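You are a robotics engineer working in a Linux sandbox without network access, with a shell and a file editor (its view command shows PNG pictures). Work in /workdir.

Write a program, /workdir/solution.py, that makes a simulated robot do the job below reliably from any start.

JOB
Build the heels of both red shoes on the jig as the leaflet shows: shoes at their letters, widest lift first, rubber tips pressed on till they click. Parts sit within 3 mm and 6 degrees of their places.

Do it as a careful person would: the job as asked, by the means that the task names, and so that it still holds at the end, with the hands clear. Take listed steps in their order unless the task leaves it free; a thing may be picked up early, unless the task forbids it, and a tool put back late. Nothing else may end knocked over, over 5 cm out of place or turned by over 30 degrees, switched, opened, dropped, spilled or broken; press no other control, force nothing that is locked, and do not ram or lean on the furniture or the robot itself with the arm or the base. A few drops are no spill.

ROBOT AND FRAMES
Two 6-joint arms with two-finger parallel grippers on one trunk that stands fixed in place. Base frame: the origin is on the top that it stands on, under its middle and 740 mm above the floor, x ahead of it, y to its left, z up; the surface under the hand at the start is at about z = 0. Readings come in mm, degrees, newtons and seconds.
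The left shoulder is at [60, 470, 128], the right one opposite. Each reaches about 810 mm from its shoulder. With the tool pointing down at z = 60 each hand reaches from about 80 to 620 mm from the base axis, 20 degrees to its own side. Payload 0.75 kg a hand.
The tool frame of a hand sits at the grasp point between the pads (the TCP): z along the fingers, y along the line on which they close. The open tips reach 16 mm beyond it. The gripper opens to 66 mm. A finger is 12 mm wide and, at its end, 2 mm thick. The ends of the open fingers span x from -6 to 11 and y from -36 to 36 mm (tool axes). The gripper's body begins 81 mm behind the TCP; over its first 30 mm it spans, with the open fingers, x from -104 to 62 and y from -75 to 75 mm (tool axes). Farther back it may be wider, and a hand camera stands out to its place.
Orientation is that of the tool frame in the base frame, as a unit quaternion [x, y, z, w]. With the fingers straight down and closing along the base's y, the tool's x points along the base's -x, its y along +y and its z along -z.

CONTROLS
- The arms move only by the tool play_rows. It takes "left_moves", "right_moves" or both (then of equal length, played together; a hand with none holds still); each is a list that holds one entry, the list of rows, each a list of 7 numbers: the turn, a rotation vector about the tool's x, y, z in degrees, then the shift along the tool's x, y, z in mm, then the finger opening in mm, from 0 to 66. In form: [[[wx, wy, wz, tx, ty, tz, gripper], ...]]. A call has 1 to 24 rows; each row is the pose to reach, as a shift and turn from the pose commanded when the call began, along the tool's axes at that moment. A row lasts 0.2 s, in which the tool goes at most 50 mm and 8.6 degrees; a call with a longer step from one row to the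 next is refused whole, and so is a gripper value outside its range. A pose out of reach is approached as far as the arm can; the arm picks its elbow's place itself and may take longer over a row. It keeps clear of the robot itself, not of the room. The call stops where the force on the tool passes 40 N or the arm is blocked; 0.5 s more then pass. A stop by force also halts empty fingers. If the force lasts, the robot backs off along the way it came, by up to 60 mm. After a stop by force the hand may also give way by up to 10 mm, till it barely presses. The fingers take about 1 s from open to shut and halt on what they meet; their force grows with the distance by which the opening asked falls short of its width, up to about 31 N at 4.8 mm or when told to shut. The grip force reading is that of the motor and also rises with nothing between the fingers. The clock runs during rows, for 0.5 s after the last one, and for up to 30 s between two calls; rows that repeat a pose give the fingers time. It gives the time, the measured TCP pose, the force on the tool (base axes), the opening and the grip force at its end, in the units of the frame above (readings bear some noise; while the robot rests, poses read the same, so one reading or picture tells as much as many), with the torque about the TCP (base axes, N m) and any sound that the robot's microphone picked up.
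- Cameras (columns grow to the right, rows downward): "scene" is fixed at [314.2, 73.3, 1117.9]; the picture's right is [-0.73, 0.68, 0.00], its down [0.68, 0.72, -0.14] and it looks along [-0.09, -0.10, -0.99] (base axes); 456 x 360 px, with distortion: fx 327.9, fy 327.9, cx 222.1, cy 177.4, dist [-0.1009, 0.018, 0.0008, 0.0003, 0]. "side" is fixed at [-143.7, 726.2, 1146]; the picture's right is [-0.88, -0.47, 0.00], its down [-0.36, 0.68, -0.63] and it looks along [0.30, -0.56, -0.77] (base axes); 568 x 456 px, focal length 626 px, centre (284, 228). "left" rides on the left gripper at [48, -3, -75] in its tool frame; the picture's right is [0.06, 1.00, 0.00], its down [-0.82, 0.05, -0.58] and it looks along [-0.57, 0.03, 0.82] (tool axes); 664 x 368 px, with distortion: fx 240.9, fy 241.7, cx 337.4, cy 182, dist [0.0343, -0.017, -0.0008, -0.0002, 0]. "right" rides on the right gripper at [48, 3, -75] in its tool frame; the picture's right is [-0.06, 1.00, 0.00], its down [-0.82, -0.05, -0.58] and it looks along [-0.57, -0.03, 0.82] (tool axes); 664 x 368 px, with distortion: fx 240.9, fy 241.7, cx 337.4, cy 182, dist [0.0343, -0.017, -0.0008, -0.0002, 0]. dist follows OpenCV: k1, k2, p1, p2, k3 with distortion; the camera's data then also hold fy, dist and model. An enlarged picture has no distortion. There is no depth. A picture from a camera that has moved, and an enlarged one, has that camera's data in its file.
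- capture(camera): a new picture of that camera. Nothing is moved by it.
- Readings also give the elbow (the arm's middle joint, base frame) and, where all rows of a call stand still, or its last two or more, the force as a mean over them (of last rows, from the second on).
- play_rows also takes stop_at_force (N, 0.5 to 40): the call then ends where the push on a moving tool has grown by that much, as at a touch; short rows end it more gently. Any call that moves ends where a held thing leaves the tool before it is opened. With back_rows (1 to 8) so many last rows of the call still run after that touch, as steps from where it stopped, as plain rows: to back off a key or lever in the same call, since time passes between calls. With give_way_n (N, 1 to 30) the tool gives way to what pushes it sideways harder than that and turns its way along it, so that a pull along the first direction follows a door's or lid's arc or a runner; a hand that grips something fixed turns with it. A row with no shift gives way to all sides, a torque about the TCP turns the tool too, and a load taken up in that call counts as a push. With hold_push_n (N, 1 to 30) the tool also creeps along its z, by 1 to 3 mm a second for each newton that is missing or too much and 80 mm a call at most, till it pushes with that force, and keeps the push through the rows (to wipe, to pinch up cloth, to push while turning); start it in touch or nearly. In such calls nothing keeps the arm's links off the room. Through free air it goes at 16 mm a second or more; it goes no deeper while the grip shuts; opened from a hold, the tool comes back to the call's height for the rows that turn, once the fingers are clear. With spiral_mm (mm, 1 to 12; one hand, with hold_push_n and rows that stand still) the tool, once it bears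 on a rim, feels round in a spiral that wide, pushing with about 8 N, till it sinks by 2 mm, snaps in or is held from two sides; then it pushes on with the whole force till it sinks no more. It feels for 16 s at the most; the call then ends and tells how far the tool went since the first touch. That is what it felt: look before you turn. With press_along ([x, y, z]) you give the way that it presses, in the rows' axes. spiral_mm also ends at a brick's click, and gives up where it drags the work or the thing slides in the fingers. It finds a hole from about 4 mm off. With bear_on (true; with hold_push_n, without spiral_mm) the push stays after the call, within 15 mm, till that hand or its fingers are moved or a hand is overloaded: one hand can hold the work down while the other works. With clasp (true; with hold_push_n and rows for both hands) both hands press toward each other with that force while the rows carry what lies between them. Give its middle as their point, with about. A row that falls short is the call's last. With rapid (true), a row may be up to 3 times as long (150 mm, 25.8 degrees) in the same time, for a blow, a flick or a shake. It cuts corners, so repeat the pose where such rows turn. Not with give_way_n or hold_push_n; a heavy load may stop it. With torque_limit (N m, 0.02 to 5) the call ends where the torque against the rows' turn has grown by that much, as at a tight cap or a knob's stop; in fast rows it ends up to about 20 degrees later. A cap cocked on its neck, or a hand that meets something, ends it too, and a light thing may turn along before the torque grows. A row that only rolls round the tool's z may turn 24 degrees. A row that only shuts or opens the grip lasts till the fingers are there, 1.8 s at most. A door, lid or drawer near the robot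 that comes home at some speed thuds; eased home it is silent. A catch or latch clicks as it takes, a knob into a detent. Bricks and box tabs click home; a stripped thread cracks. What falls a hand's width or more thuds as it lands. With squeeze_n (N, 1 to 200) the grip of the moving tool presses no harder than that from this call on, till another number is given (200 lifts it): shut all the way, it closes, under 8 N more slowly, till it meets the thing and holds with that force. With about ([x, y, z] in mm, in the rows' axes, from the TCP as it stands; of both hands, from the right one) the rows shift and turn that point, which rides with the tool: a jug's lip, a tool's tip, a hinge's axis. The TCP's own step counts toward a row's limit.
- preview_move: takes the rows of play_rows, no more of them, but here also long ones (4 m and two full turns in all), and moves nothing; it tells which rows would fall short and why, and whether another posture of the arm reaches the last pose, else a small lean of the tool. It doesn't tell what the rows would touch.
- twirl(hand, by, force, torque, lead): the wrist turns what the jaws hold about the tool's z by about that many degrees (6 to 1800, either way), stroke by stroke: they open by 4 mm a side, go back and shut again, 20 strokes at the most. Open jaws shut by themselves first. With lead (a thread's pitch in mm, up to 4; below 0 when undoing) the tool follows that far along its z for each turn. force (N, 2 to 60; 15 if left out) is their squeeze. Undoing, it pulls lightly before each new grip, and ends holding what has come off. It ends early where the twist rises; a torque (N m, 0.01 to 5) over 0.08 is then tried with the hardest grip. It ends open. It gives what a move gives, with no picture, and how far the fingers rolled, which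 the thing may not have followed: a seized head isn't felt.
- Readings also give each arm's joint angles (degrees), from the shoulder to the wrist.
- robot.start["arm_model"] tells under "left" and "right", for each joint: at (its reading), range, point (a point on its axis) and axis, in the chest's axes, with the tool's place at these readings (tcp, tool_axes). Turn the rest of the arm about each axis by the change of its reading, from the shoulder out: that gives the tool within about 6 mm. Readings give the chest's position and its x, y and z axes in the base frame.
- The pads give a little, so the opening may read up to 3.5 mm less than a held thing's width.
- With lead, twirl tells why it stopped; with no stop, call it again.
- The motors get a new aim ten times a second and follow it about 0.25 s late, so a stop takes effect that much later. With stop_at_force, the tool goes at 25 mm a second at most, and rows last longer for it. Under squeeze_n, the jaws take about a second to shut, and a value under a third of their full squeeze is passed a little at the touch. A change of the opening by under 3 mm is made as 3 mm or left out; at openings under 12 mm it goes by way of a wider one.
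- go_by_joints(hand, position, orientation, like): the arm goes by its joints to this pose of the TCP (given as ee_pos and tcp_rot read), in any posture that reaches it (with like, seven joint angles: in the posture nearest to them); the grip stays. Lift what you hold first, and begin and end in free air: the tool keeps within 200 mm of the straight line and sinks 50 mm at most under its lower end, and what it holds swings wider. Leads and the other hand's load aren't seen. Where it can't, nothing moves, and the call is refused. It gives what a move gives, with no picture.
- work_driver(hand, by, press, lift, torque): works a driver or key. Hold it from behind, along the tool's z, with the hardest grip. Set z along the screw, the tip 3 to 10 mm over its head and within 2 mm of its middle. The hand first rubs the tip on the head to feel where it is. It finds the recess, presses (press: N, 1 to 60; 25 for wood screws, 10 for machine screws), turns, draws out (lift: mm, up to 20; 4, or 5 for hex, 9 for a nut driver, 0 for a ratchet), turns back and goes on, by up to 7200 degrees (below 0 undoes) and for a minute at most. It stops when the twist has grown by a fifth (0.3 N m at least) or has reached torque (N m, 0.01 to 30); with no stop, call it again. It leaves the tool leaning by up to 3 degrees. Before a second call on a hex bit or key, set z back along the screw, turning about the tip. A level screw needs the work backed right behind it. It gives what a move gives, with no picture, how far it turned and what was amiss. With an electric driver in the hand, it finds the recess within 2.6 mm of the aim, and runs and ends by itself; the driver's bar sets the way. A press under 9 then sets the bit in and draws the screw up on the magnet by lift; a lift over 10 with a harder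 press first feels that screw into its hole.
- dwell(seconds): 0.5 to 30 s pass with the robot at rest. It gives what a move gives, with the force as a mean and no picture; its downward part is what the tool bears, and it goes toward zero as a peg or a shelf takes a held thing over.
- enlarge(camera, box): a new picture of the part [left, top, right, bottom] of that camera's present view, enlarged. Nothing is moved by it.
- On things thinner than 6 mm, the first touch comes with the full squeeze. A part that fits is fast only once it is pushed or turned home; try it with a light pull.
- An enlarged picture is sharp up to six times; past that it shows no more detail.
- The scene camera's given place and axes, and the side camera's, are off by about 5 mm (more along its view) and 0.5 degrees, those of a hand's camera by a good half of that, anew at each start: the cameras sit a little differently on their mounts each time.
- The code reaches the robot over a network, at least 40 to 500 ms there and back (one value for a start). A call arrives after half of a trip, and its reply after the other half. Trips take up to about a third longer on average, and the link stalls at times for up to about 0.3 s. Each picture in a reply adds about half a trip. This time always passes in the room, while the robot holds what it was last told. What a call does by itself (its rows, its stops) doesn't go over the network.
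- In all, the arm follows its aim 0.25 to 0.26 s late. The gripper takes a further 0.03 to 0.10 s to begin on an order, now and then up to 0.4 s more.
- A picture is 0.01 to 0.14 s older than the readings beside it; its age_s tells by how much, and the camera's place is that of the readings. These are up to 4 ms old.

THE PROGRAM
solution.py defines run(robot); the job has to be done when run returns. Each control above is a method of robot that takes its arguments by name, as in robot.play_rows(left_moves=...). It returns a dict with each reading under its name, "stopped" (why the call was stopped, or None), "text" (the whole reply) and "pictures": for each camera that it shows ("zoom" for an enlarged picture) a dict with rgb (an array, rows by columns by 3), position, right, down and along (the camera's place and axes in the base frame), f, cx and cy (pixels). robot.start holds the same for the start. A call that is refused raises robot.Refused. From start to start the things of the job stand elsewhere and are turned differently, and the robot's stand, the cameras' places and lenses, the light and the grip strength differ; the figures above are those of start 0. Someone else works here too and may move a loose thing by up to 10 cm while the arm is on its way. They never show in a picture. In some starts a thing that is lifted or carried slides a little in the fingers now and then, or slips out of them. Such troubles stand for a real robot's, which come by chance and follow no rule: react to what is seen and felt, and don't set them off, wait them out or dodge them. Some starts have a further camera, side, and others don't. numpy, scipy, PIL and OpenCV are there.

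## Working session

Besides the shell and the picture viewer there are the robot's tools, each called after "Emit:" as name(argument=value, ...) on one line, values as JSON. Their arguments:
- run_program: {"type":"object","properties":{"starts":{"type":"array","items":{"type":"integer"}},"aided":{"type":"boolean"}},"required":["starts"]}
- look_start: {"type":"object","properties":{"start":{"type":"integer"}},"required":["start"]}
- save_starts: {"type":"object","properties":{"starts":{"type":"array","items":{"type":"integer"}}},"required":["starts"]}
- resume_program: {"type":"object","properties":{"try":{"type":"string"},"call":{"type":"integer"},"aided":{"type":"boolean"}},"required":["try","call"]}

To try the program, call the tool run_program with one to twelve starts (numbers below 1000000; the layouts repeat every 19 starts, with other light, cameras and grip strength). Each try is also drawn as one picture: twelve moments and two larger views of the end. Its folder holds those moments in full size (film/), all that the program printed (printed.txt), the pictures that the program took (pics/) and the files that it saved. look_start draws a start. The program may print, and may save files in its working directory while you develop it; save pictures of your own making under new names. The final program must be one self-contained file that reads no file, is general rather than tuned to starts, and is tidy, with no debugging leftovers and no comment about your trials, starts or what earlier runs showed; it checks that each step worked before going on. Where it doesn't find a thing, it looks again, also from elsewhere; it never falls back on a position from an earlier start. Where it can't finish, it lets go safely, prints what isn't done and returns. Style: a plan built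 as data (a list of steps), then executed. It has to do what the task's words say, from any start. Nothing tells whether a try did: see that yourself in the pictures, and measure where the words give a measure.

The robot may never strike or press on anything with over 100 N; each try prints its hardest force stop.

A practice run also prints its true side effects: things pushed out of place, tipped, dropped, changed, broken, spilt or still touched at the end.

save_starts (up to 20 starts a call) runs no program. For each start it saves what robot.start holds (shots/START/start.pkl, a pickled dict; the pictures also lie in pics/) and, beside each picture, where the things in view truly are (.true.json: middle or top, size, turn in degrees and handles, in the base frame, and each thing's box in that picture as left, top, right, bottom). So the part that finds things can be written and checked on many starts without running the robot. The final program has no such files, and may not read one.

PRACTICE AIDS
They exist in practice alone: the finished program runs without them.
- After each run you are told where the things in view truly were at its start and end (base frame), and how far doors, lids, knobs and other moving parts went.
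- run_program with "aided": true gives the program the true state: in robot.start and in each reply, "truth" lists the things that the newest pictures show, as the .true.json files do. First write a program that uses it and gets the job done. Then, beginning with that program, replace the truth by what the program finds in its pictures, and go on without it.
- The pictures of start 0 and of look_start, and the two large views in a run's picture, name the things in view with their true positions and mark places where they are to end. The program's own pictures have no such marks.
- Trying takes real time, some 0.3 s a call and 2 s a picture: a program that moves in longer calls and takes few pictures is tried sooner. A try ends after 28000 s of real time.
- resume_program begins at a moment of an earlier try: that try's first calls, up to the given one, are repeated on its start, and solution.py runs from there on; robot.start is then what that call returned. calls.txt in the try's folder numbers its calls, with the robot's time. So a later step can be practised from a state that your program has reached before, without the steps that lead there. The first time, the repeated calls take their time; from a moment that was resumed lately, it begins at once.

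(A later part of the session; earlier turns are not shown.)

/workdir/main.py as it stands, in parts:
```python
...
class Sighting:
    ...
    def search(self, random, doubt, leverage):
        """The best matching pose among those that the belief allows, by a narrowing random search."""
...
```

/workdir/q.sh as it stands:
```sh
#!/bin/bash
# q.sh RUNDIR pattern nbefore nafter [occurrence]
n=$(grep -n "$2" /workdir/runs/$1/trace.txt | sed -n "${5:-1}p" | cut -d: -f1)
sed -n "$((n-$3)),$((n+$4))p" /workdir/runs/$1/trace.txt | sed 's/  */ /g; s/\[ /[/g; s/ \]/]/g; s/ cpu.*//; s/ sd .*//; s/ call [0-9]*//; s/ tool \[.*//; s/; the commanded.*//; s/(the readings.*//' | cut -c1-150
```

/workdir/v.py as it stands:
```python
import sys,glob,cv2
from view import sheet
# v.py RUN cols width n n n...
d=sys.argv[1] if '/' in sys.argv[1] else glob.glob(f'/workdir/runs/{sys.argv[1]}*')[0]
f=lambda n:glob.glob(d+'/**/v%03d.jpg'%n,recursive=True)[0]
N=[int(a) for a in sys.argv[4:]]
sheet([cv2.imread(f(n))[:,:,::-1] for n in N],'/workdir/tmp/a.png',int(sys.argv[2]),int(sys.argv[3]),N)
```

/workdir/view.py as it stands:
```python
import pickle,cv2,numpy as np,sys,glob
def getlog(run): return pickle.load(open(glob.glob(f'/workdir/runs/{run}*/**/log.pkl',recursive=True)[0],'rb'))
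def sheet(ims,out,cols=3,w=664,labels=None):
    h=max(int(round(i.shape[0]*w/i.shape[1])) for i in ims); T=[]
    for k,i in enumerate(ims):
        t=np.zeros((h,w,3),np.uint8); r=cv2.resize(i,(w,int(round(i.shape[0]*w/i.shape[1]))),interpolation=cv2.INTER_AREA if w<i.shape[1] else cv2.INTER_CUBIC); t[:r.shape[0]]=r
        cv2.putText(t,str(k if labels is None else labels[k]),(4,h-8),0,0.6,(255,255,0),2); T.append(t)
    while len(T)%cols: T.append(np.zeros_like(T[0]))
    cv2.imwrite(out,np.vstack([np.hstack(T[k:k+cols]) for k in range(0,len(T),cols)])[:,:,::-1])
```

Emit:
run_program(starts=[378,382,385,397,230,233,245,381,386,387,391,398])

```text
start 378: the program ran to its end; ended at 932 s after 392 calls; force stops 0; side effects: none; picture: runs/042_start378/film.png
truly, at the start (base frame, mm): heeling jig middle [330.0, -25.0, 59.0], turned -90.0 degrees; left red shoe middle [346.0, 168.0, 73.0], turned 3.0 degrees; brown heel lift middle [339.0, 267.0, 20.0], turned 3.0 degrees; cream heel lift middle [254.0, 262.0, 20.0], turned 3.0 degrees; orange heel lift middle [424.0, 271.0, 20.0], turned 3.0 degrees; grey heel lift middle [335.0, 349.0, 20.0], turned 3.0 degrees; right red shoe middle [257.0, -166.0, 29.0], turned -158.0 degrees; brown heel lift middle [421.0, -402.0, 20.0], turned 1.0 degrees; cream heel lift middle [337.0, -404.0, 20.0], turned 1.0 degrees; orange heel lift middle [250.0, -323.0, 20.0], turned 1.0 degrees; grey heel lift middle [335.0, -322.0, 20.0], turned 1.0 degrees; rubber heel tip middle [420.0, 353.0, 20.0], turned 3.0 degrees; rubber heel tip middle [252.0, -405.0, 20.0], turned 1.0 degrees; right heel parts board middle [337.0, -310.0, 51.0], turned -89.0 degrees; left heel parts board middle [341.0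, 255.0, 51.0], turned -87.0 degrees; leaflet middle [611.0, -121.0, 133.0], turned -96.0 degrees
truly, at the end (base frame, mm): heeling jig middle [330.0, -25.0, 59.0], turned -90.0 degrees; left red shoe middle [330.0, 28.0, 89.0], turned 0.0 degrees; brown heel lift middle [245.0, 27.0, 115.0], turned 1.0 degrees; cream heel lift middle [245.0, 27.0, 122.0], turned 0.0 degrees; orange heel lift middle [245.0, 28.0, 129.0], turned 0.0 degrees; grey heel lift middle [245.0, 27.0, 136.0], turned 0.0 degrees; right red shoe middle [330.0, -78.0, 89.0], turned 0.0 degrees; brown heel lift middle [245.0, -76.0, 115.0], turned 0.0 degrees; cream heel lift middle [245.0, -77.0, 122.0], turned 0.0 degrees; orange heel lift middle [245.0, -77.0, 129.0], turned 0.0 degrees; grey heel lift middle [245.0, -77.0, 136.0], turned 1.0 degrees; rubber heel tip middle [245.0, 27.0, 144.0], turned 1.0 degrees; rubber heel tip middle [245.0, -77.0, 144.0], turned 0.0 degrees; right heel parts board middle [337.0, -310.0, 51.0], turned -89.0 degrees; left heel parts board middle [341.0, 255.0, 51.0], turned -87.0 degrees; duster middle [264.0, 505.0, 19.0], its own corners [[333.0, 550.0, 1.0], [312.0, 476.0, 18.0], [174.0, 454.0, 1.0], [177.0, 536.0, 11.0]], 24% lying open
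Setback at 'set the right shoe on the jig': the right shoe has yet to be taken by its waist
Both heels are built.

start 382: the program ran to its end; ended at 993 s after 419 calls; force stops 0; side effects: none; picture: runs/042_start382/film.png
truly, at the start (base frame, mm): heeling jig middle [330.0, 75.0, 59.0], turned -90.0 degrees; left red shoe middle [314.0, 243.0, 67.0], turned -1.0 degrees; brown heel lift middle [338.0, 357.0, 20.0], turned 0.0 degrees; cream heel lift middle [253.0, 357.0, 20.0], turned 0.0 degrees; orange heel lift middle [423.0, 357.0, 20.0], turned 0.0 degrees; grey heel lift middle [339.0, 439.0, 20.0], turned 0.0 degrees; right red shoe middle [303.0, -77.0, 33.0], turned -147.0 degrees; brown heel lift middle [448.0, -288.0, 20.0], turned -2.0 degrees; cream heel lift middle [364.0, -285.0, 20.0], turned -2.0 degrees; orange heel lift middle [281.0, -200.0, 20.0], turned -2.0 degrees; grey heel lift middle [366.0, -203.0, 20.0], turned -2.0 degrees; rubber heel tip middle [424.0, 439.0, 20.0], turned 0.0 degrees; rubber heel tip middle [279.0, -282.0, 20.0], turned -2.0 degrees; right heel parts board middle [368.0, -191.0, 51.0], turned -92.0 degrees; left heel parts board middle [340.0, 345.0, 51.0], turned -90.0 degrees; leaflet middle [636.0, 131.0, 133.0], turned -93.0 degrees
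truly, at the end (base frame, mm): heeling jig middle [330.0, 75.0, 59.0], turned -90.0 degrees; left red shoe middle [330.0, 128.0, 89.0], turned 0.0 degrees; brown heel lift middle [245.0, 127.0, 115.0], turned 1.0 degrees; cream heel lift middle [245.0, 127.0, 122.0], turned 0.0 degrees; orange heel lift middle [245.0, 128.0, 129.0], turned 0.0 degrees; grey heel lift middle [245.0, 128.0, 136.0], turned 0.0 degrees; right red shoe middle [330.0, 22.0, 89.0], turned 0.0 degrees; brown heel lift middle [245.0, 23.0, 115.0], turned 0.0 degrees; cream heel lift middle [245.0, 22.0, 122.0], turned 0.0 degrees; orange heel lift middle [245.0, 22.0, 129.0], turned 0.0 degrees; grey heel lift middle [245.0, 23.0, 136.0], turned 0.0 degrees; rubber heel tip middle [245.0, 127.0, 144.0], turned 0.0 degrees; rubber heel tip middle [245.0, 23.0, 144.0], turned 0.0 degrees; left heel parts board middle [340.0, 345.0, 51.0], turned -90.0 degrees; right heel parts board middle [368.0, -191.0, 51.0], turned -92.0 degrees; duster middle [264.0, 605.0, 19.0], its own corners [[333.0, 650.0, 1.0], [312.0, 576.0, 18.0], [174.0, 554.0, 1.0], [177.0, 636.0, 11.0]], 24% lying open
Setback at 'set the right shoe on the jig': the right shoe is not where it was
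Setback at 'set the right shoe on the jig': the right shoe has yet to be taken by its waist
Both heels are built.

start 385: the program ran to its end; ended at 701 s after 366 calls; force stops 0; side effects: none; picture: runs/042_start385/film.png
truly, at the start (base frame, mm): heeling jig middle [330.0, 75.0, 59.0], turned -90.0 degrees; left red shoe middle [339.0, 266.0, 73.0], turned -1.0 degrees; brown heel lift middle [339.0, 366.0, 20.0], turned -1.0 degrees; cream heel lift middle [254.0, 368.0, 20.0], turned -1.0 degrees; orange heel lift middle [424.0, 364.0, 20.0], turned -1.0 degrees; grey heel lift middle [341.0, 448.0, 20.0], turned -1.0 degrees; right red shoe middle [305.0, -87.0, 36.0], turned 10.0 degrees; brown heel lift middle [460.0, -279.0, 20.0], turned 3.0 degrees; cream heel lift middle [376.0, -284.0, 20.0], turned 3.0 degrees; orange heel lift middle [286.0, -207.0, 20.0], turned 3.0 degrees; grey heel lift middle [371.0, -202.0, 20.0], turned 3.0 degrees; rubber heel tip middle [427.0, 446.0, 20.0], turned -1.0 degrees; rubber heel tip middle [291.0, -288.0, 20.0], turned 3.0 degrees; right heel parts board middle [372.0, -190.0, 51.0], turned -87.0 degrees; left heel parts board middle [341.0, 354.0, 51.0], turned -91.0 degrees; leaflet middle [639.0, -2.0, 133.0], turned -89.0 degrees
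truly, at the end (base frame, mm): heeling jig middle [330.0, 75.0, 59.0], turned -90.0 degrees; left red shoe middle [330.0, 128.0, 89.0], turned 0.0 degrees; brown heel lift middle [245.0, 127.0, 115.0], turned 0.0 degrees; cream heel lift middle [245.0, 127.0, 122.0], turned 0.0 degrees; orange heel lift middle [245.0, 127.0, 129.0], turned 0.0 degrees; grey heel lift middle [244.0, 127.0, 136.0], turned 0.0 degrees; right red shoe middle [330.0, 22.0, 89.0], turned 0.0 degrees; brown heel lift middle [245.0, 23.0, 115.0], turned 1.0 degrees; cream heel lift middle [245.0, 23.0, 122.0], turned 1.0 degrees; orange heel lift middle [244.0, 23.0, 129.0], turned 0.0 degrees; grey heel lift middle [245.0, 23.0, 136.0], turned 0.0 degrees; rubber heel tip middle [245.0, 127.0, 144.0], turned 0.0 degrees; rubber heel tip middle [245.0, 23.0, 144.0], turned 0.0 degrees; left heel parts board middle [341.0, 354.0, 51.0], turned -91.0 degrees; right heel parts board middle [372.0, -190.0, 51.0], turned -87.0 degrees; duster middle [264.0, 605.0, 19.0], its own corners [[333.0, 650.0, 1.0], [312.0, 576.0, 18.0], [174.0, 554.0, 1.0], [177.0, 636.0, 11.0]], 24% lying open
Both heels are built.

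start 397: the program ran to its end; ended at 857 s after 384 calls; force stops 0; side effects: none; picture: runs/042_start397/film.png
truly, at the start (base frame, mm): heeling jig middle [330.0, -25.0, 59.0], turned -90.0 degrees; left red shoe middle [346.0, 168.0, 73.0], turned 3.0 degrees; brown heel lift middle [339.0, 267.0, 20.0], turned 3.0 degrees; cream heel lift middle [254.0, 262.0, 20.0], turned 3.0 degrees; orange heel lift middle [424.0, 271.0, 20.0], turned 3.0 degrees; grey heel lift middle [335.0, 348.0, 20.0], turned 3.0 degrees; right red shoe middle [257.0, -166.0, 29.0], turned -158.0 degrees; brown heel lift middle [421.0, -403.0, 20.0], turned 1.0 degrees; cream heel lift middle [336.0, -404.0, 20.0], turned 1.0 degrees; orange heel lift middle [250.0, -323.0, 20.0], turned 1.0 degrees; grey heel lift middle [335.0, -322.0, 20.0], turned 1.0 degrees; rubber heel tip middle [420.0, 353.0, 20.0], turned 3.0 degrees; rubber heel tip middle [252.0, -405.0, 20.0], turned 1.0 degrees; right heel parts board middle [337.0, -310.0, 51.0], turned -89.0 degrees; left heel parts board middle [342.0, 255.0, 51.0], turned -87.0 degrees; leaflet middle [611.0, -121.0, 133.0], turned -96.0 degrees
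truly, at the end (base frame, mm): heeling jig middle [330.0, -25.0, 59.0], turned -90.0 degrees; left red shoe middle [330.0, 28.0, 89.0], turned 0.0 degrees; brown heel lift middle [245.0, 27.0, 115.0], turned 0.0 degrees; cream heel lift middle [245.0, 27.0, 122.0], turned 0.0 degrees; orange heel lift middle [245.0, 27.0, 129.0], turned 0.0 degrees; grey heel lift middle [244.0, 27.0, 136.0], turned 1.0 degrees; right red shoe middle [330.0, -78.0, 89.0], turned 0.0 degrees; brown heel lift middle [245.0, -77.0, 115.0], turned 0.0 degrees; cream heel lift middle [245.0, -77.0, 122.0], turned 0.0 degrees; orange heel lift middle [245.0, -77.0, 129.0], turned -1.0 degrees; grey heel lift middle [245.0, -77.0, 136.0], turned 0.0 degrees; rubber heel tip middle [245.0, 27.0, 144.0], turned 0.0 degrees; rubber heel tip middle [245.0, -77.0, 144.0], turned 0.0 degrees; right heel parts board middle [337.0, -310.0, 51.0], turned -89.0 degrees; left heel parts board middle [342.0, 254.0, 51.0], turned -87.0 degrees; duster middle [264.0, 505.0, 19.0], its own corners [[333.0, 550.0, 1.0], [312.0, 476.0, 18.0], [174.0, 454.0, 1.0], [177.0, 536.0, 11.0]], 24% lying open
Setback at 'set the right shoe on the jig': the right shoe has yet to be taken by its waist
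Both heels are built.

start 230: the program ran to its end; ended at 898 s after 411 calls; force stops 0; side effects: none; picture: runs/042_start230/film.png
truly, at the start (base frame, mm): heeling jig middle [330.0, 75.0, 59.0], turned -90.0 degrees; left red shoe middle [314.0, 243.0, 67.0], turned -1.0 degrees; brown heel lift middle [338.0, 357.0, 20.0], turned 0.0 degrees; cream heel lift middle [253.0, 357.0, 20.0], turned 0.0 degrees; orange heel lift middle [423.0, 357.0, 20.0], turned 0.0 degrees; grey heel lift middle [338.0, 439.0, 20.0], turned 0.0 degrees; right red shoe middle [303.0, -77.0, 33.0], turned -147.0 degrees; brown heel lift middle [449.0, -287.0, 20.0], turned -2.0 degrees; cream heel lift middle [364.0, -285.0, 20.0], turned -2.0 degrees; orange heel lift middle [281.0, -200.0, 20.0], turned -2.0 degrees; grey heel lift middle [366.0, -203.0, 20.0], turned -2.0 degrees; rubber heel tip middle [423.0, 439.0, 20.0], turned 0.0 degrees; rubber heel tip middle [279.0, -282.0, 20.0], turned -2.0 degrees; right heel parts board middle [368.0, -191.0, 51.0], turned -92.0 degrees; left heel parts board middle [340.0, 345.0, 51.0], turned -90.0 degrees; leaflet middle [636.0, 131.0, 133.0], turned -93.0 degrees
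truly, at the end (base frame, mm): heeling jig middle [330.0, 75.0, 59.0], turned -90.0 degrees; left red shoe middle [330.0, 128.0, 89.0], turned 0.0 degrees; brown heel lift middle [245.0, 127.0, 115.0], turned 0.0 degrees; cream heel lift middle [245.0, 127.0, 122.0], turned 0.0 degrees; orange heel lift middle [245.0, 127.0, 129.0], turned 0.0 degrees; grey heel lift middle [245.0, 127.0, 136.0], turned 0.0 degrees; right red shoe middle [330.0, 22.0, 89.0], turned 0.0 degrees; brown heel lift middle [245.0, 23.0, 115.0], turned 0.0 degrees; cream heel lift middle [245.0, 23.0, 122.0], turned 0.0 degrees; orange heel lift middle [245.0, 23.0, 129.0], turned 0.0 degrees; grey heel lift middle [245.0, 23.0, 136.0], turned 0.0 degrees; rubber heel tip middle [245.0, 127.0, 144.0], turned 0.0 degrees; rubber heel tip middle [245.0, 23.0, 144.0], turned -1.0 degrees; left heel parts board middle [340.0, 345.0, 51.0], turned -90.0 degrees; right heel parts board middle [368.0, -191.0, 51.0], turned -92.0 degrees; duster middle [264.0, 605.0, 19.0], its own corners [[333.0, 650.0, 1.0], [312.0, 576.0, 18.0], [174.0, 554.0, 1.0], [177.0, 636.0, 11.0]], 24% lying open
Setback at 'set the right shoe on the jig': the right shoe has yet to be taken by its waist
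Both heels are built.

start 233: the program ran to its end; ended at 695 s after 357 calls; force stops 0; side effects: none; picture: runs/042_start233/film.png
truly, at the start (base frame, mm): heeling jig middle [330.0, 75.0, 59.0], turned -90.0 degrees; left red shoe middle [338.0, 266.0, 73.0], turned -1.0 degrees; brown heel lift middle [339.0, 366.0, 20.0], turned -1.0 degrees; cream heel lift middle [254.0, 368.0, 20.0], turned -1.0 degrees; orange heel lift middle [424.0, 364.0, 20.0], turned -1.0 degrees; grey heel lift middle [341.0, 448.0, 20.0], turned -1.0 degrees; right red shoe middle [305.0, -87.0, 36.0], turned 10.0 degrees; brown heel lift middle [460.0, -279.0, 20.0], turned 3.0 degrees; cream heel lift middle [376.0, -284.0, 20.0], turned 3.0 degrees; orange heel lift middle [286.0, -207.0, 20.0], turned 3.0 degrees; grey heel lift middle [371.0, -202.0, 20.0], turned 3.0 degrees; rubber heel tip middle [426.0, 446.0, 20.0], turned -1.0 degrees; rubber heel tip middle [291.0, -288.0, 20.0], turned 3.0 degrees; right heel parts board middle [372.0, -190.0, 51.0], turned -87.0 degrees; left heel parts board middle [340.0, 354.0, 51.0], turned -91.0 degrees; leaflet middle [639.0, -2.0, 133.0], turned -89.0 degrees
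truly, at the end (base frame, mm): heeling jig middle [330.0, 75.0, 59.0], turned -90.0 degrees; left red shoe middle [330.0, 128.0, 89.0], turned 0.0 degrees; brown heel lift middle [244.0, 127.0, 115.0], turned 2.0 degrees; cream heel lift middle [244.0, 127.0, 122.0], turned 0.0 degrees; orange heel lift middle [245.0, 127.0, 129.0], turned 0.0 degrees; grey heel lift middle [245.0, 128.0, 136.0], turned 0.0 degrees; right red shoe middle [330.0, 23.0, 89.0], turned 0.0 degrees; brown heel lift middle [245.0, 23.0, 115.0], turned 1.0 degrees; cream heel lift middle [245.0, 23.0, 122.0], turned 1.0 degrees; orange heel lift middle [245.0, 23.0, 129.0], turned 1.0 degrees; grey heel lift middle [245.0, 23.0, 136.0], turned 1.0 degrees; rubber heel tip middle [245.0, 127.0, 144.0], turned 0.0 degrees; rubber heel tip middle [245.0, 23.0, 144.0], turned 0.0 degrees; left heel parts board middle [341.0, 354.0, 51.0], turned -91.0 degrees; right heel parts board middle [372.0, -190.0, 51.0], turned -87.0 degrees; duster middle [264.0, 605.0, 19.0], its own corners [[333.0, 650.0, 1.0], [312.0, 576.0, 18.0], [174.0, 554.0, 1.0], [177.0, 636.0, 11.0]], 24% lying open
Both heels are built.

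start 245: the program ran to its end; ended at 980 s after 412 calls; force stops 0; side effects: none; picture: runs/042_start245/film.png
truly, at the start (base frame, mm): heeling jig middle [330.0, -25.0, 59.0], turned -90.0 degrees; left red shoe middle [346.0, 168.0, 73.0], turned 3.0 degrees; brown heel lift middle [339.0, 267.0, 20.0], turned 3.0 degrees; cream heel lift middle [254.0, 262.0, 20.0], turned 3.0 degrees; orange heel lift middle [424.0, 271.0, 20.0], turned 3.0 degrees; grey heel lift middle [335.0, 348.0, 20.0], turned 3.0 degrees; right red shoe middle [257.0, -166.0, 29.0], turned -158.0 degrees; brown heel lift middle [421.0, -403.0, 20.0], turned 1.0 degrees; cream heel lift middle [336.0, -404.0, 20.0], turned 1.0 degrees; orange heel lift middle [250.0, -323.0, 20.0], turned 1.0 degrees; grey heel lift middle [335.0, -322.0, 20.0], turned 1.0 degrees; rubber heel tip middle [420.0, 353.0, 20.0], turned 3.0 degrees; rubber heel tip middle [252.0, -405.0, 20.0], turned 1.0 degrees; duster middle [264.0, 505.0, 19.0], its own corners [[333.0, 550.0, 1.0], [312.0, 476.0, 18.0], [174.0, 454.0, 1.0], [177.0, 536.0, 11.0]], 24% lying open; cork filler middle [425.0, 699.0, 20.0], turned -90.0 degrees; left heel parts board middle [342.0, 255.0, 51.0], turned -87.0 degrees
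truly, at the end (base frame, mm): heeling jig middle [330.0, -25.0, 59.0], turned -90.0 degrees; left red shoe middle [330.0, 28.0, 89.0], turned 0.0 degrees; brown heel lift middle [245.0, 27.0, 115.0], turned 0.0 degrees; cream heel lift middle [245.0, 28.0, 122.0], turned 0.0 degrees; orange heel lift middle [245.0, 27.0, 129.0], turned 0.0 degrees; grey heel lift middle [245.0, 27.0, 136.0], turned 0.0 degrees; right red shoe middle [330.0, -78.0, 89.0], turned 0.0 degrees; brown heel lift middle [245.0, -77.0, 115.0], turned 0.0 degrees; cream heel lift middle [245.0, -76.0, 122.0], turned 0.0 degrees; orange heel lift middle [245.0, -76.0, 129.0], turned 0.0 degrees; grey heel lift middle [245.0, -77.0, 136.0], turned 0.0 degrees; rubber heel tip middle [245.0, 27.0, 144.0], turned 0.0 degrees; rubber heel tip middle [245.0, -77.0, 144.0], turned 1.0 degrees; right heel parts board middle [336.0, -310.0, 51.0], turned -89.0 degrees; left heel parts board middle [342.0, 255.0, 51.0], turned -87.0 degrees; duster middle [264.0, 505.0, 19.0], its own corners [[333.0, 550.0, 1.0], [312.0, 476.0, 18.0], [174.0, 454.0, 1.0], [177.0, 536.0, 11.0]], 24% lying open
Setback at 'set the right shoe on the jig': the right shoe is not where it was
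Setback at 'set the right shoe on the jig': the right shoe has yet to be taken by its waist
Both heels are built.

start 381: the program ran to its end; ended at 737 s after 373 calls; force stops 0; side effects: none; picture: runs/042_start381/film.png
truly, at the start (base frame, mm): heeling jig middle [330.0, 75.0, 59.0], turned -90.0 degrees; left red shoe middle [343.0, 246.0, 73.0], turned -2.0 degrees; brown heel lift middle [345.0, 345.0, 20.0], turned -2.0 degrees; cream heel lift middle [260.0, 349.0, 20.0], turned -2.0 degrees; orange heel lift middle [430.0, 342.0, 20.0], turned -2.0 degrees; grey heel lift middle [349.0, 427.0, 20.0], turned -2.0 degrees; right red shoe middle [327.0, -114.0, 73.0], turned 7.0 degrees; brown heel lift middle [432.0, -283.0, 20.0], turned 7.0 degrees; cream heel lift middle [348.0, -294.0, 20.0], turned 7.0 degrees; orange heel lift middle [253.0, -223.0, 20.0], turned 7.0 degrees; grey heel lift middle [338.0, -212.0, 20.0], turned 7.0 degrees; rubber heel tip middle [434.0, 424.0, 20.0], turned -2.0 degrees; rubber heel tip middle [264.0, -304.0, 20.0], turned 7.0 degrees; right heel parts board middle [338.0, -200.0, 51.0], turned -83.0 degrees; leaflet middle [614.0, -9.0, 133.0], turned -94.0 degrees; left heel parts board middle [347.0, 333.0, 51.0], turned -92.0 degrees
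truly, at the end (base frame, mm): heeling jig middle [330.0, 75.0, 59.0], turned -90.0 degrees; left red shoe middle [330.0, 128.0, 89.0], turned 0.0 degrees; brown heel lift middle [245.0, 127.0, 115.0], turned 0.0 degrees; cream heel lift middle [245.0, 128.0, 122.0], turned -2.0 degrees; orange heel lift middle [245.0, 127.0, 129.0], turned 0.0 degrees; grey heel lift middle [245.0, 127.0, 136.0], turned 0.0 degrees; right red shoe middle [330.0, 22.0, 89.0], turned 0.0 degrees; brown heel lift middle [245.0, 23.0, 115.0], turned -1.0 degrees; cream heel lift middle [245.0, 22.0, 122.0], turned 0.0 degrees; orange heel lift middle [245.0, 22.0, 129.0], turned 0.0 degrees; grey heel lift middle [245.0, 23.0, 136.0], turned 1.0 degrees; rubber heel tip middle [245.0, 127.0, 144.0], turned 0.0 degrees; rubber heel tip middle [245.0, 23.0, 144.0], turned 1.0 degrees; left heel parts board middle [347.0, 333.0, 51.0], turned -92.0 degrees; right heel parts board middle [338.0, -201.0, 51.0], turned -83.0 degrees; duster middle [264.0, 605.0, 19.0], its own corners [[333.0, 650.0, 1.0], [312.0, 576.0, 18.0], [174.0, 554.0, 1.0], [177.0, 636.0, 11.0]], 24% lying open
Setback at 'put the orange lift on the right shoe': the right orange lift did not go on
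Setback at 'put the orange lift on the right shoe': the right orange lift did not go on
Both heels are built.

start 386: the program ran to its end; ended at 681 s after 363 calls; force stops 0; side effects: none; picture: runs/042_start386/film.png
truly, at the start (base frame, mm): heeling jig middle [330.0, 75.0, 59.0], turned -90.0 degrees; left red shoe middle [346.0, 249.0, 73.0], turned -1.0 degrees; brown heel lift middle [346.0, 348.0, 20.0], turned -1.0 degrees; cream heel lift middle [261.0, 349.0, 20.0], turned -1.0 degrees; orange heel lift middle [431.0, 347.0, 20.0], turned -1.0 degrees; grey heel lift middle [347.0, 430.0, 20.0], turned -1.0 degrees; right red shoe middle [336.0, -117.0, 73.0], turned 3.0 degrees; brown heel lift middle [429.0, -294.0, 20.0], turned 3.0 degrees; cream heel lift middle [344.0, -298.0, 20.0], turned 3.0 degrees; orange heel lift middle [255.0, -221.0, 20.0], turned 3.0 degrees; grey heel lift middle [340.0, -216.0, 20.0], turned 3.0 degrees; rubber heel tip middle [432.0, 429.0, 20.0], turned -1.0 degrees; rubber heel tip middle [260.0, -303.0, 20.0], turned 3.0 degrees; right heel parts board middle [341.0, -204.0, 51.0], turned -87.0 degrees; left heel parts board middle [347.0, 336.0, 51.0], turned -91.0 degrees; leaflet middle [629.0, 25.0, 133.0], turned -93.0 degrees
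truly, at the end (base frame, mm): heeling jig middle [330.0, 75.0, 59.0], turned -90.0 degrees; left red shoe middle [330.0, 128.0, 89.0], turned 0.0 degrees; brown heel lift middle [244.0, 127.0, 115.0], turned 0.0 degrees; cream heel lift middle [244.0, 127.0, 122.0], turned 0.0 degrees; orange heel lift middle [244.0, 127.0, 129.0], turned 0.0 degrees; grey heel lift middle [244.0, 127.0, 136.0], turned 0.0 degrees; right red shoe middle [330.0, 22.0, 89.0], turned 0.0 degrees; brown heel lift middle [245.0, 23.0, 115.0], turned 0.0 degrees; cream heel lift middle [245.0, 23.0, 122.0], turned 0.0 degrees; orange heel lift middle [245.0, 23.0, 129.0], turned 0.0 degrees; grey heel lift middle [244.0, 23.0, 136.0], turned 0.0 degrees; rubber heel tip middle [244.0, 127.0, 144.0], turned 0.0 degrees; rubber heel tip middle [245.0, 23.0, 144.0], turned 0.0 degrees; left heel parts board middle [348.0, 336.0, 51.0], turned -91.0 degrees; right heel parts board middle [341.0, -204.0, 51.0], turned -87.0 degrees; duster middle [264.0, 605.0, 19.0], its own corners [[333.0, 650.0, 1.0], [312.0, 576.0, 18.0], [174.0, 554.0, 1.0], [177.0, 636.0, 11.0]], 24% lying open
Both heels are built.

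start 387: the program ran to its end; ended at 835 s after 357 calls; force stops 0; side effects: none; picture: runs/042_start387/film.png
truly, at the start (base frame, mm): heeling jig middle [330.0, 75.0, 59.0], turned -90.0 degrees; left red shoe middle [347.0, 248.0, 73.0], turned 1.0 degrees; brown heel lift middle [344.0, 347.0, 20.0], turned 1.0 degrees; cream heel lift middle [259.0, 346.0, 20.0], turned 1.0 degrees; orange heel lift middle [429.0, 348.0, 20.0], turned 1.0 degrees; grey heel lift middle [343.0, 429.0, 20.0], turned 1.0 degrees; right red shoe middle [340.0, -109.0, 73.0], turned 1.0 degrees; brown heel lift middle [425.0, -290.0, 20.0], turned 1.0 degrees; cream heel lift middle [340.0, -291.0, 20.0], turned 1.0 degrees; orange heel lift middle [255.0, -209.0, 20.0], turned 1.0 degrees; grey heel lift middle [340.0, -209.0, 20.0], turned 1.0 degrees; rubber heel tip middle [428.0, 430.0, 20.0], turned 1.0 degrees; rubber heel tip middle [256.0, -291.0, 20.0], turned 1.0 degrees; right heel parts board middle [341.0, -197.0, 51.0], turned -89.0 degrees; leaflet middle [594.0, 86.0, 133.0], turned -90.0 degrees; left heel parts board middle [346.0, 335.0, 51.0], turned -89.0 degrees
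truly, at the end (base frame, mm): heeling jig middle [330.0, 75.0, 59.0], turned -90.0 degrees; left red shoe middle [330.0, 128.0, 89.0], turned 0.0 degrees; brown heel lift middle [245.0, 127.0, 115.0], turned 0.0 degrees; cream heel lift middle [245.0, 127.0, 122.0], turned 0.0 degrees; orange heel lift middle [245.0, 128.0, 129.0], turned 0.0 degrees; grey heel lift middle [245.0, 127.0, 136.0], turned 0.0 degrees; right red shoe middle [330.0, 22.0, 89.0], turned 0.0 degrees; brown heel lift middle [245.0, 23.0, 115.0], turned 1.0 degrees; cream heel lift middle [245.0, 23.0, 122.0], turned 0.0 degrees; orange heel lift middle [245.0, 23.0, 129.0], turned 0.0 degrees; grey heel lift middle [245.0, 23.0, 136.0], turned 0.0 degrees; rubber heel tip middle [245.0, 127.0, 144.0], turned -1.0 degrees; rubber heel tip middle [245.0, 23.0, 144.0], turned 0.0 degrees; left heel parts board middle [346.0, 335.0, 51.0], turned -89.0 degrees; right heel parts board middle [341.0, -196.0, 51.0], turned -90.0 degrees; duster middle [264.0, 605.0, 19.0], its own corners [[333.0, 650.0, 1.0], [312.0, 576.0, 18.0], [174.0, 554.0, 1.0], [177.0, 636.0, 11.0]], 24% lying open
Setback at 'put the rubber tip on the right shoe': the right rubber tip did not go on
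Both heels are built.

start 391: the program ran to its end; ended at 788 s after 411 calls; force stops 0; side effects: none; picture: runs/042_start391/film.png
truly, at the start (base frame, mm): heeling jig middle [330.0, 75.0, 59.0], turned -90.0 degrees; left red shoe middle [329.0, 279.0, 73.0], turned -5.0 degrees; brown heel lift middle [336.0, 378.0, 20.0], turned -5.0 degrees; cream heel lift middle [252.0, 386.0, 20.0], turned -5.0 degrees; orange heel lift middle [421.0, 370.0, 20.0], turned -5.0 degrees; grey heel lift middle [344.0, 460.0, 20.0], turned -5.0 degrees; right red shoe middle [340.0, -105.0, 73.0], turned 6.0 degrees; brown heel lift middle [441.0, -277.0, 20.0], turned 6.0 degrees; cream heel lift middle [356.0, -286.0, 20.0], turned 6.0 degrees; orange heel lift middle [264.0, -212.0, 20.0], turned 6.0 degrees; grey heel lift middle [348.0, -204.0, 20.0], turned 6.0 degrees; rubber heel tip middle [428.0, 452.0, 20.0], turned -5.0 degrees; rubber heel tip middle [272.0, -294.0, 20.0], turned 6.0 degrees; right heel parts board middle [349.0, -192.0, 51.0], turned -84.0 degrees; left heel parts board middle [337.0, 366.0, 51.0], turned -95.0 degrees; leaflet middle [624.0, 59.0, 133.0], turned -96.0 degrees
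truly, at the end (base frame, mm): heeling jig middle [330.0, 75.0, 59.0], turned -90.0 degrees; left red shoe middle [330.0, 128.0, 89.0], turned 0.0 degrees; brown heel lift middle [245.0, 127.0, 115.0], turned 0.0 degrees; cream heel lift middle [244.0, 127.0, 122.0], turned 0.0 degrees; orange heel lift middle [245.0, 127.0, 129.0], turned 0.0 degrees; grey heel lift middle [245.0, 127.0, 136.0], turned 0.0 degrees; right red shoe middle [330.0, 22.0, 89.0], turned 0.0 degrees; brown heel lift middle [245.0, 23.0, 115.0], turned 0.0 degrees; cream heel lift middle [245.0, 23.0, 122.0], turned 0.0 degrees; orange heel lift middle [245.0, 22.0, 129.0], turned 0.0 degrees; grey heel lift middle [245.0, 23.0, 136.0], turned 0.0 degrees; rubber heel tip middle [245.0, 127.0, 144.0], turned 0.0 degrees; rubber heel tip middle [245.0, 23.0, 144.0], turned 1.0 degrees; left heel parts board middle [337.0, 366.0, 51.0], turned -95.0 degrees; right heel parts board middle [349.0, -192.0, 51.0], turned -84.0 degrees; duster middle [264.0, 605.0, 19.0], its own corners [[333.0, 650.0, 1.0], [312.0, 576.0, 18.0], [174.0, 554.0, 1.0], [177.0, 636.0, 11.0]], 24% lying open
Setback at 'set the right shoe on the jig': the right shoe is not in the fingers
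Setback at 'put the orange lift on the right shoe': the right orange lift did not go on
Setback at 'put the rubber tip on the right shoe': the right rubber tip did not go on
Setback at 'put the rubber tip on the right shoe': the right rubber tip did not go on
Both heels are built.

start 398: the program ran to its end; ended at 677 s after 348 calls; force stops 0; side effects: none; picture: runs/042_start398/film.png
truly, at the start (base frame, mm): heeling jig middle [330.0, 75.0, 59.0], turned -90.0 degrees; left red shoe middle [326.0, 258.0, 73.0], turned -9.0 degrees; brown heel lift middle [340.0, 357.0, 20.0], turned -9.0 degrees; cream heel lift middle [256.0, 369.0, 20.0], turned -9.0 degrees; orange heel lift middle [424.0, 344.0, 20.0], turned -9.0 degrees; grey heel lift middle [353.0, 438.0, 20.0], turned -9.0 degrees; right red shoe middle [325.0, -110.0, 73.0], turned 7.0 degrees; brown heel lift middle [428.0, -281.0, 20.0], turned 7.0 degrees; cream heel lift middle [344.0, -291.0, 20.0], turned 7.0 degrees; orange heel lift middle [250.0, -219.0, 20.0], turned 7.0 degrees; grey heel lift middle [335.0, -209.0, 20.0], turned 7.0 degrees; rubber heel tip middle [437.0, 425.0, 20.0], turned -9.0 degrees; rubber heel tip middle [260.0, -300.0, 20.0], turned 7.0 degrees; right heel parts board middle [335.0, -197.0, 51.0], turned -83.0 degrees; left heel parts board middle [340.0, 344.0, 51.0], turned -99.0 degrees; leaflet middle [602.0, 53.0, 133.0], turned -91.0 degrees
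truly, at the end (base frame, mm): heeling jig middle [330.0, 75.0, 59.0], turned -90.0 degrees; left red shoe middle [330.0, 128.0, 89.0], turned 0.0 degrees; brown heel lift middle [245.0, 127.0, 115.0], turned 0.0 degrees; cream heel lift middle [245.0, 126.0, 122.0], turned 0.0 degrees; orange heel lift middle [245.0, 126.0, 129.0], turned 0.0 degrees; grey heel lift middle [245.0, 126.0, 136.0], turned 0.0 degrees; right red shoe middle [330.0, 22.0, 89.0], turned 0.0 degrees; brown heel lift middle [244.0, 23.0, 115.0], turned 0.0 degrees; cream heel lift middle [245.0, 23.0, 122.0], turned 0.0 degrees; orange heel lift middle [245.0, 23.0, 129.0], turned 0.0 degrees; grey heel lift middle [245.0, 23.0, 136.0], turned 0.0 degrees; rubber heel tip middle [245.0, 127.0, 144.0], turned 0.0 degrees; rubber heel tip middle [245.0, 23.0, 144.0], turned 0.0 degrees; left heel parts board middle [340.0, 344.0, 51.0], turned -99.0 degrees; right heel parts board middle [335.0, -197.0, 51.0], turned -84.0 degrees; duster middle [264.0, 605.0, 19.0], its own corners [[333.0, 650.0, 1.0], [312.0, 576.0, 18.0], [174.0, 554.0, 1.0], [177.0, 636.0, 11.0]], 24% lying open
Setback at 'put the rubber tip on the right shoe': the right rubber tip did not go on
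Both heels are built.
```

```bash
cd /workdir; ./q.sh 042_start382 "not where it was" 14 8 | cut -c1-170; echo; ./q.sh 042_start245 "not where it was" 12 8 | cut -c1-170; echo;  ./q.sh 042_start391 "not in the fingers" 8 12 | cut -c1-170
```

```text
 - right shoe n128 sup0.22 sur22 col1.14
 - right shoe n126 sup0.29 sur11 col0.96
 - right shoe n60 sup0.37 sur8 col0.85
 - right shoe n113 sup0.32 sur20 col1.06
 + right shoe n71 sup0.70 sur11 col1.33 in room [378.6 -11.5 15.3] ypr[-145.7 -4.3 75.4]
 == hunt True
 play right 6 t113 [267.9 -98.7 197.8] ypr[27.2 0.2 -0.4] trail [2.3 -0. 3.6] F [-0.9 0.2 2.4] w 66.0 
PIC 15 right
 + right shoe n112 sup0.79 sur20 col1.52 in room [380.5 -10.4 22.4] ypr[-146.4 4. 75.3]
 == grasp [81.8 8.5 0.2] ypr[0. -31. -66.]
 play right 53 t133 [319.3 -42.7 103.7] ypr[-176.8 -4.3 9.8] trail [-1.4 1.7 0.4] F [-4.8 -8.4 -1.] w 66.0 
PIC 16 right
 - right shoe n87 sup0.46 sur21 col0.88
 - right shoe n92 sup0.48 sur19 col0.85
SETBACK the right shoe is not where it was
 play right 3 t137 [324.1 -38.1 137.3] ypr[-176.7 -4.6 10.2] trail [-1.3 1.5 2.3] F [-5.3 -8.9 -2.8] w 66.0 
 play right 1 t138 [324.2 -38.1 137.6] ypr[-176.7 -4.6 10.2] trail [-1.2 1.5 2.6] F [-5.7 -9.4 -1.5] w 66.0 
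STEP set the right shoe on the jig
 == SHORT move 2.3 [324.2 -38.1 200.] ypr[-176.7 -4.6 10.2]
 play right 55 t152 [244.3 -57.1 224.5] ypr[-1.2 -0.3 -0.5] trail [3.4 0.9 -6.5] F [4.3 8.2 3.5] w 66.0 
PIC 17 right
 + right board n83 sup0.67 sur6 col0.24 in room [377.3 -190.4 0.2] ypr[-0.6 -0. -0.]
 - right shoe n133 sup0.23 sur5 col1.04

 == hunt True
 play right 7 t110 [401.2 -258.2 193.2] ypr[27.7 1.2 -0.4] trail [0.2 -1.6 -2.7] F [-4.7 -2.1 -2.7] w 66.0 
PIC 15 right
 - right shoe n128 sup0.47 sur14 col0.03
 + right shoe n119 sup0.55 sur23 col0.04 in room [453.3 -228.3 94.8] ypr[5.5 28.8 8.1]
 == grasp [58. 3.6 4.1] ypr[6.6 -47.7 -8.9]
 play right 18 t129 [483.3 -225.2 127.9] ypr[4. -18.2 1.1] trail [0.5 1. 1.9] F [-1.6 -1.6 1.7] w 66.0 
PIC 16 right
 - right shoe n97 sup0.52 sur1 col0.03
 + right shoe n94 sup0.56 sur19 col0.00 in room [455.3 -232.9 98.] ypr[7. 28.9 9.7]
 play right 11 t135 [497.7 -226.7 105.] ypr[4.2 -19. 3.8] trail [0.7 0.4 2.7] F [-0.8 -0.8 2.6] w 66.0 
PIC 17 right
SETBACK the right shoe is not where it was
 play right 3 t140 [485.3 -234.9 122.7] ypr[4.1 -17.1 2.8] trail [-1. -4.6 -13.1] F [0. 0.3 -3.2] w 66.0 
 play right 1 t141 [485.2 -234.8 123.2] ypr[4.1 -17.1 2.9] trail [-1.1 -4.5 -12.6] F [-0.5 0.2 -2.7] w 66.0 
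STEP set the right shoe on the jig
 play right 10 t144 [381.1 -223.3 220.7] ypr[-8.2 1. -1.8] trail [1. -1.3 -7.9] F [0.7 -0.6 -3.9] w 66.0 
PIC 18 right
 - right shoe n91 sup0.51 sur5 col0.06
 - right shoe n134 sup0.24 sur2 col0.47
 - right shoe n113 sup0.36 sur3 col0.28

 play right 10 t96 [309.5 -103.6 130.4] ypr[6. -12.1 -0.3] trail [-1.8 3.2 5.9] F [-0.6 0.2 2.3] w 66.1 
PIC 15 right
 + right shoe n113 sup0.96 sur4 col0.42 in room [259.4 -112.9 96.6] ypr[6.2 -0.1 -0.1]
 play right 10 t99 [317.2 -102.5 97.5] ypr[6.5 -12.1 -0.7] trail [-1.4 3.7 5.1] F [-0.3 0.7 1.2] w 66.1 
 == advance -0.9 miss [0.2 0.1 -0.9]
PIC 16 right
 + right shoe n85 sup1.00 sur2 col0.40 in room [259.7 -112.7 96.6] ypr[6.3 -0. -0.1]
 play right 1 t102 [317.4 -102.9 96.4] ypr[6.6 -12. -0.8] trail [-1.4 3.4 4.3] F [-0.9 0.7 5.6] w 51.1 
SETBACK the right shoe is not in the fingers
 play right 12 t105 [319.3 -102.8 156.6] ypr[6.2 -12.5 -0.2] trail [0. 0. 0.] F [-1.5 -2.8 -0.3] w 0.0 stopped in row 10 (right hand): the held thing 
 play right 3 t106 [315. -106.8 174.] ypr[6.3 -11.5 -2.] trail [1. -0.8 -10.5] F [-0.2 -0.4 -3.1] w 0.0 
 play right 1 t108 [314.4 -107. 176.8] ypr[6.4 -11.3 -2.2] trail [0.4 -1.1 -7.7] F [-0.4 -0.9 -2.7] w 66.1 
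STEP set the right shoe on the jig
 play right 8 t110 [233.2 -91.6 215.5] ypr[11.7 0.8 -2.2] trail [2.5 0.5 -8.6] F [0.9 1. -3.3] w 66.1 
PIC 17 right
 - right shoe n70 sup0.43 sur4 col0.47
 - right shoe n88 sup0.35 sur3 col0.36
 - right shoe n101 sup0.49 sur10 col0.32
 - right shoe n109 sup0.43 sur1 col0.59
 + right shoe n144 sup0.94 sur3 col0.62 in room [260.3 -112.5 95.7] ypr[6. -0.5 -0.5]
 == hunt True
```

```bash
cd /workdir && cat > t97.py <<'EOF'
import glob,re,collections
rows=[]
for d in sorted(glob.glob('runs/02[6-9]*')+glob.glob('runs/0[34]*')):
    try: L=open(d+'/trace.txt').read().split('\n')
    except: continue
    for i,l in enumerate(L):
        if l.startswith(' == hunt True') and ' shoe n' in L[i-1]:
            m=re.search(r'n(\d+) sup(\S+) sur(\S+) col(\S+).* in \w+ (\[.*?\] ypr\[.*?\])',L[i-1]); nxt=''
            for x in L[i+1:i+14]:
                if x.startswith(('SETBACK',' == grasp','STEP')): break
                k=re.search(r'([+-]) \w+ shoe n(\d+) sup(\S+) sur(\S+) col(\S+)',x)
                if k: nxt=' '.join(k.groups())
            rows.append((float(m[4]),d[5:],m[1],m[2],m[3],re.sub(' +',' ',m[5]),nxt))
rows.sort()
for r in rows[:22]: print(*r)
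print(len(rows))
EOF
python t97.py; python v.py 042_start245 2 700 14 15 17 18
```

```text
0.12 042_start245 97 0.64 11 [ 448. -225.5 99.6] ypr[ 3. 26.5 6.8] + 119 0.55 23 0.04
0.17 026_start1 82 0.62 3 [422.1 -91.9 93.4] ypr[-3.4 18.2 -5.5] + 123 0.92 2 0.83
0.18 041_start112 86 0.66 3 [ 427.8 -227.8 94. ] ypr[ 0. 21.4 -1. ] - 99 0.39 4 0.58
0.2 027_start1 77 0.69 5 [419. -94.3 96.8] ypr[-3.6 19.5 -4.6] - 174 0.33 21 0.55
0.22 029_start112 95 0.63 3 [ 421.7 -222.6 97.9] ypr[-0.8 21.8 -5.2] + 160 0.93 9 1.12
0.36 031_start159 86 1.00 1 [ 258.3 -112.2 96.4] ypr[ 1. -0.2 -0.8] + 144 0.98 0 0.55
0.38 028_start3 135 0.99 2 [133.9 245.7 92.3] ypr[71.1 30.6 2.1] + 106 0.92 1 0.42
0.4 031_start158 125 0.92 10 [ 254.7 -131.6 94.7] ypr[ 2.9 -0.6 -0.6] + 142 0.89 0 0.50
0.44 026_start1 82 0.71 4 [ 83. -147.9 40.3] ypr[-62.6 -4.7 -69.4] + 59 0.97 8 0.33
0.44 031_start155 119 0.90 1 [ 258.9 -153.9 95.2] ypr[-0.1 -0.6 -0.6] + 141 0.89 0 0.52
0.45 028_start12 122 0.98 2 [187.4 271.5 88. ] ypr[-131.5 29.5 0.4] + 126 0.94 1 0.75
0.45 031_start152 128 0.98 6 [ 258.5 -225.4 95.7] ypr[ 0.3 -0.4 -0.4] + 142 0.93 0 0.53
0.47 026_start1 109 0.99 3 [ 80.9 -144.8 33.5] ypr[-61.6 -0.2 -79.2] + 52 0.94 0 0.33
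0.47 028_start9 140 0.96 6 [261.1 250.5 86.2] ypr[-6.3 -5.2 12.9] + 140 0.89 0 0.71
0.49 027_start7 146 0.98 10 [ 258.2 -134.1 87.4] ypr[ 5.6 -4.2 -11.6] + 146 0.91 0 0.59
0.52 026_start1 106 0.76 5 [ 80.9 -144.9 32.8] ypr[-63.2 -7.7 -76.4] + 52 0.87 2 0.31
0.53 026_start0 147 0.97 5 [ 241. -202.7 88.9] ypr[-8.5 -1.8 0.4] + 143 0.99 0 0.56
0.53 026_start1 100 0.79 5 [ 81.1 -145.5 32.6] ypr[-63.3 -8.1 -76.4] + 51 0.86 3 0.30
0.53 026_start1 105 0.76 4 [ 79.9 -144.7 31.5] ypr[-62.3 -6.5 -76.2] + 50 0.98 8 0.31
0.53 026_start1 117 0.64 4 [ 81.8 -149.1 29.8] ypr[-60. -1.8 -75.4] + 48 0.94 7 0.37
0.53 028_start8 134 0.98 5 [ 245.7 -188.1 98.7] ypr[177.4 32.6 0.2] + 139 0.95 1 0.42
0.55 026_start1 100 0.78 4 [ 80.6 -145.3 32. ] ypr[-63. -7.4 -76.5] + 51 0.92 11 0.32
131
```

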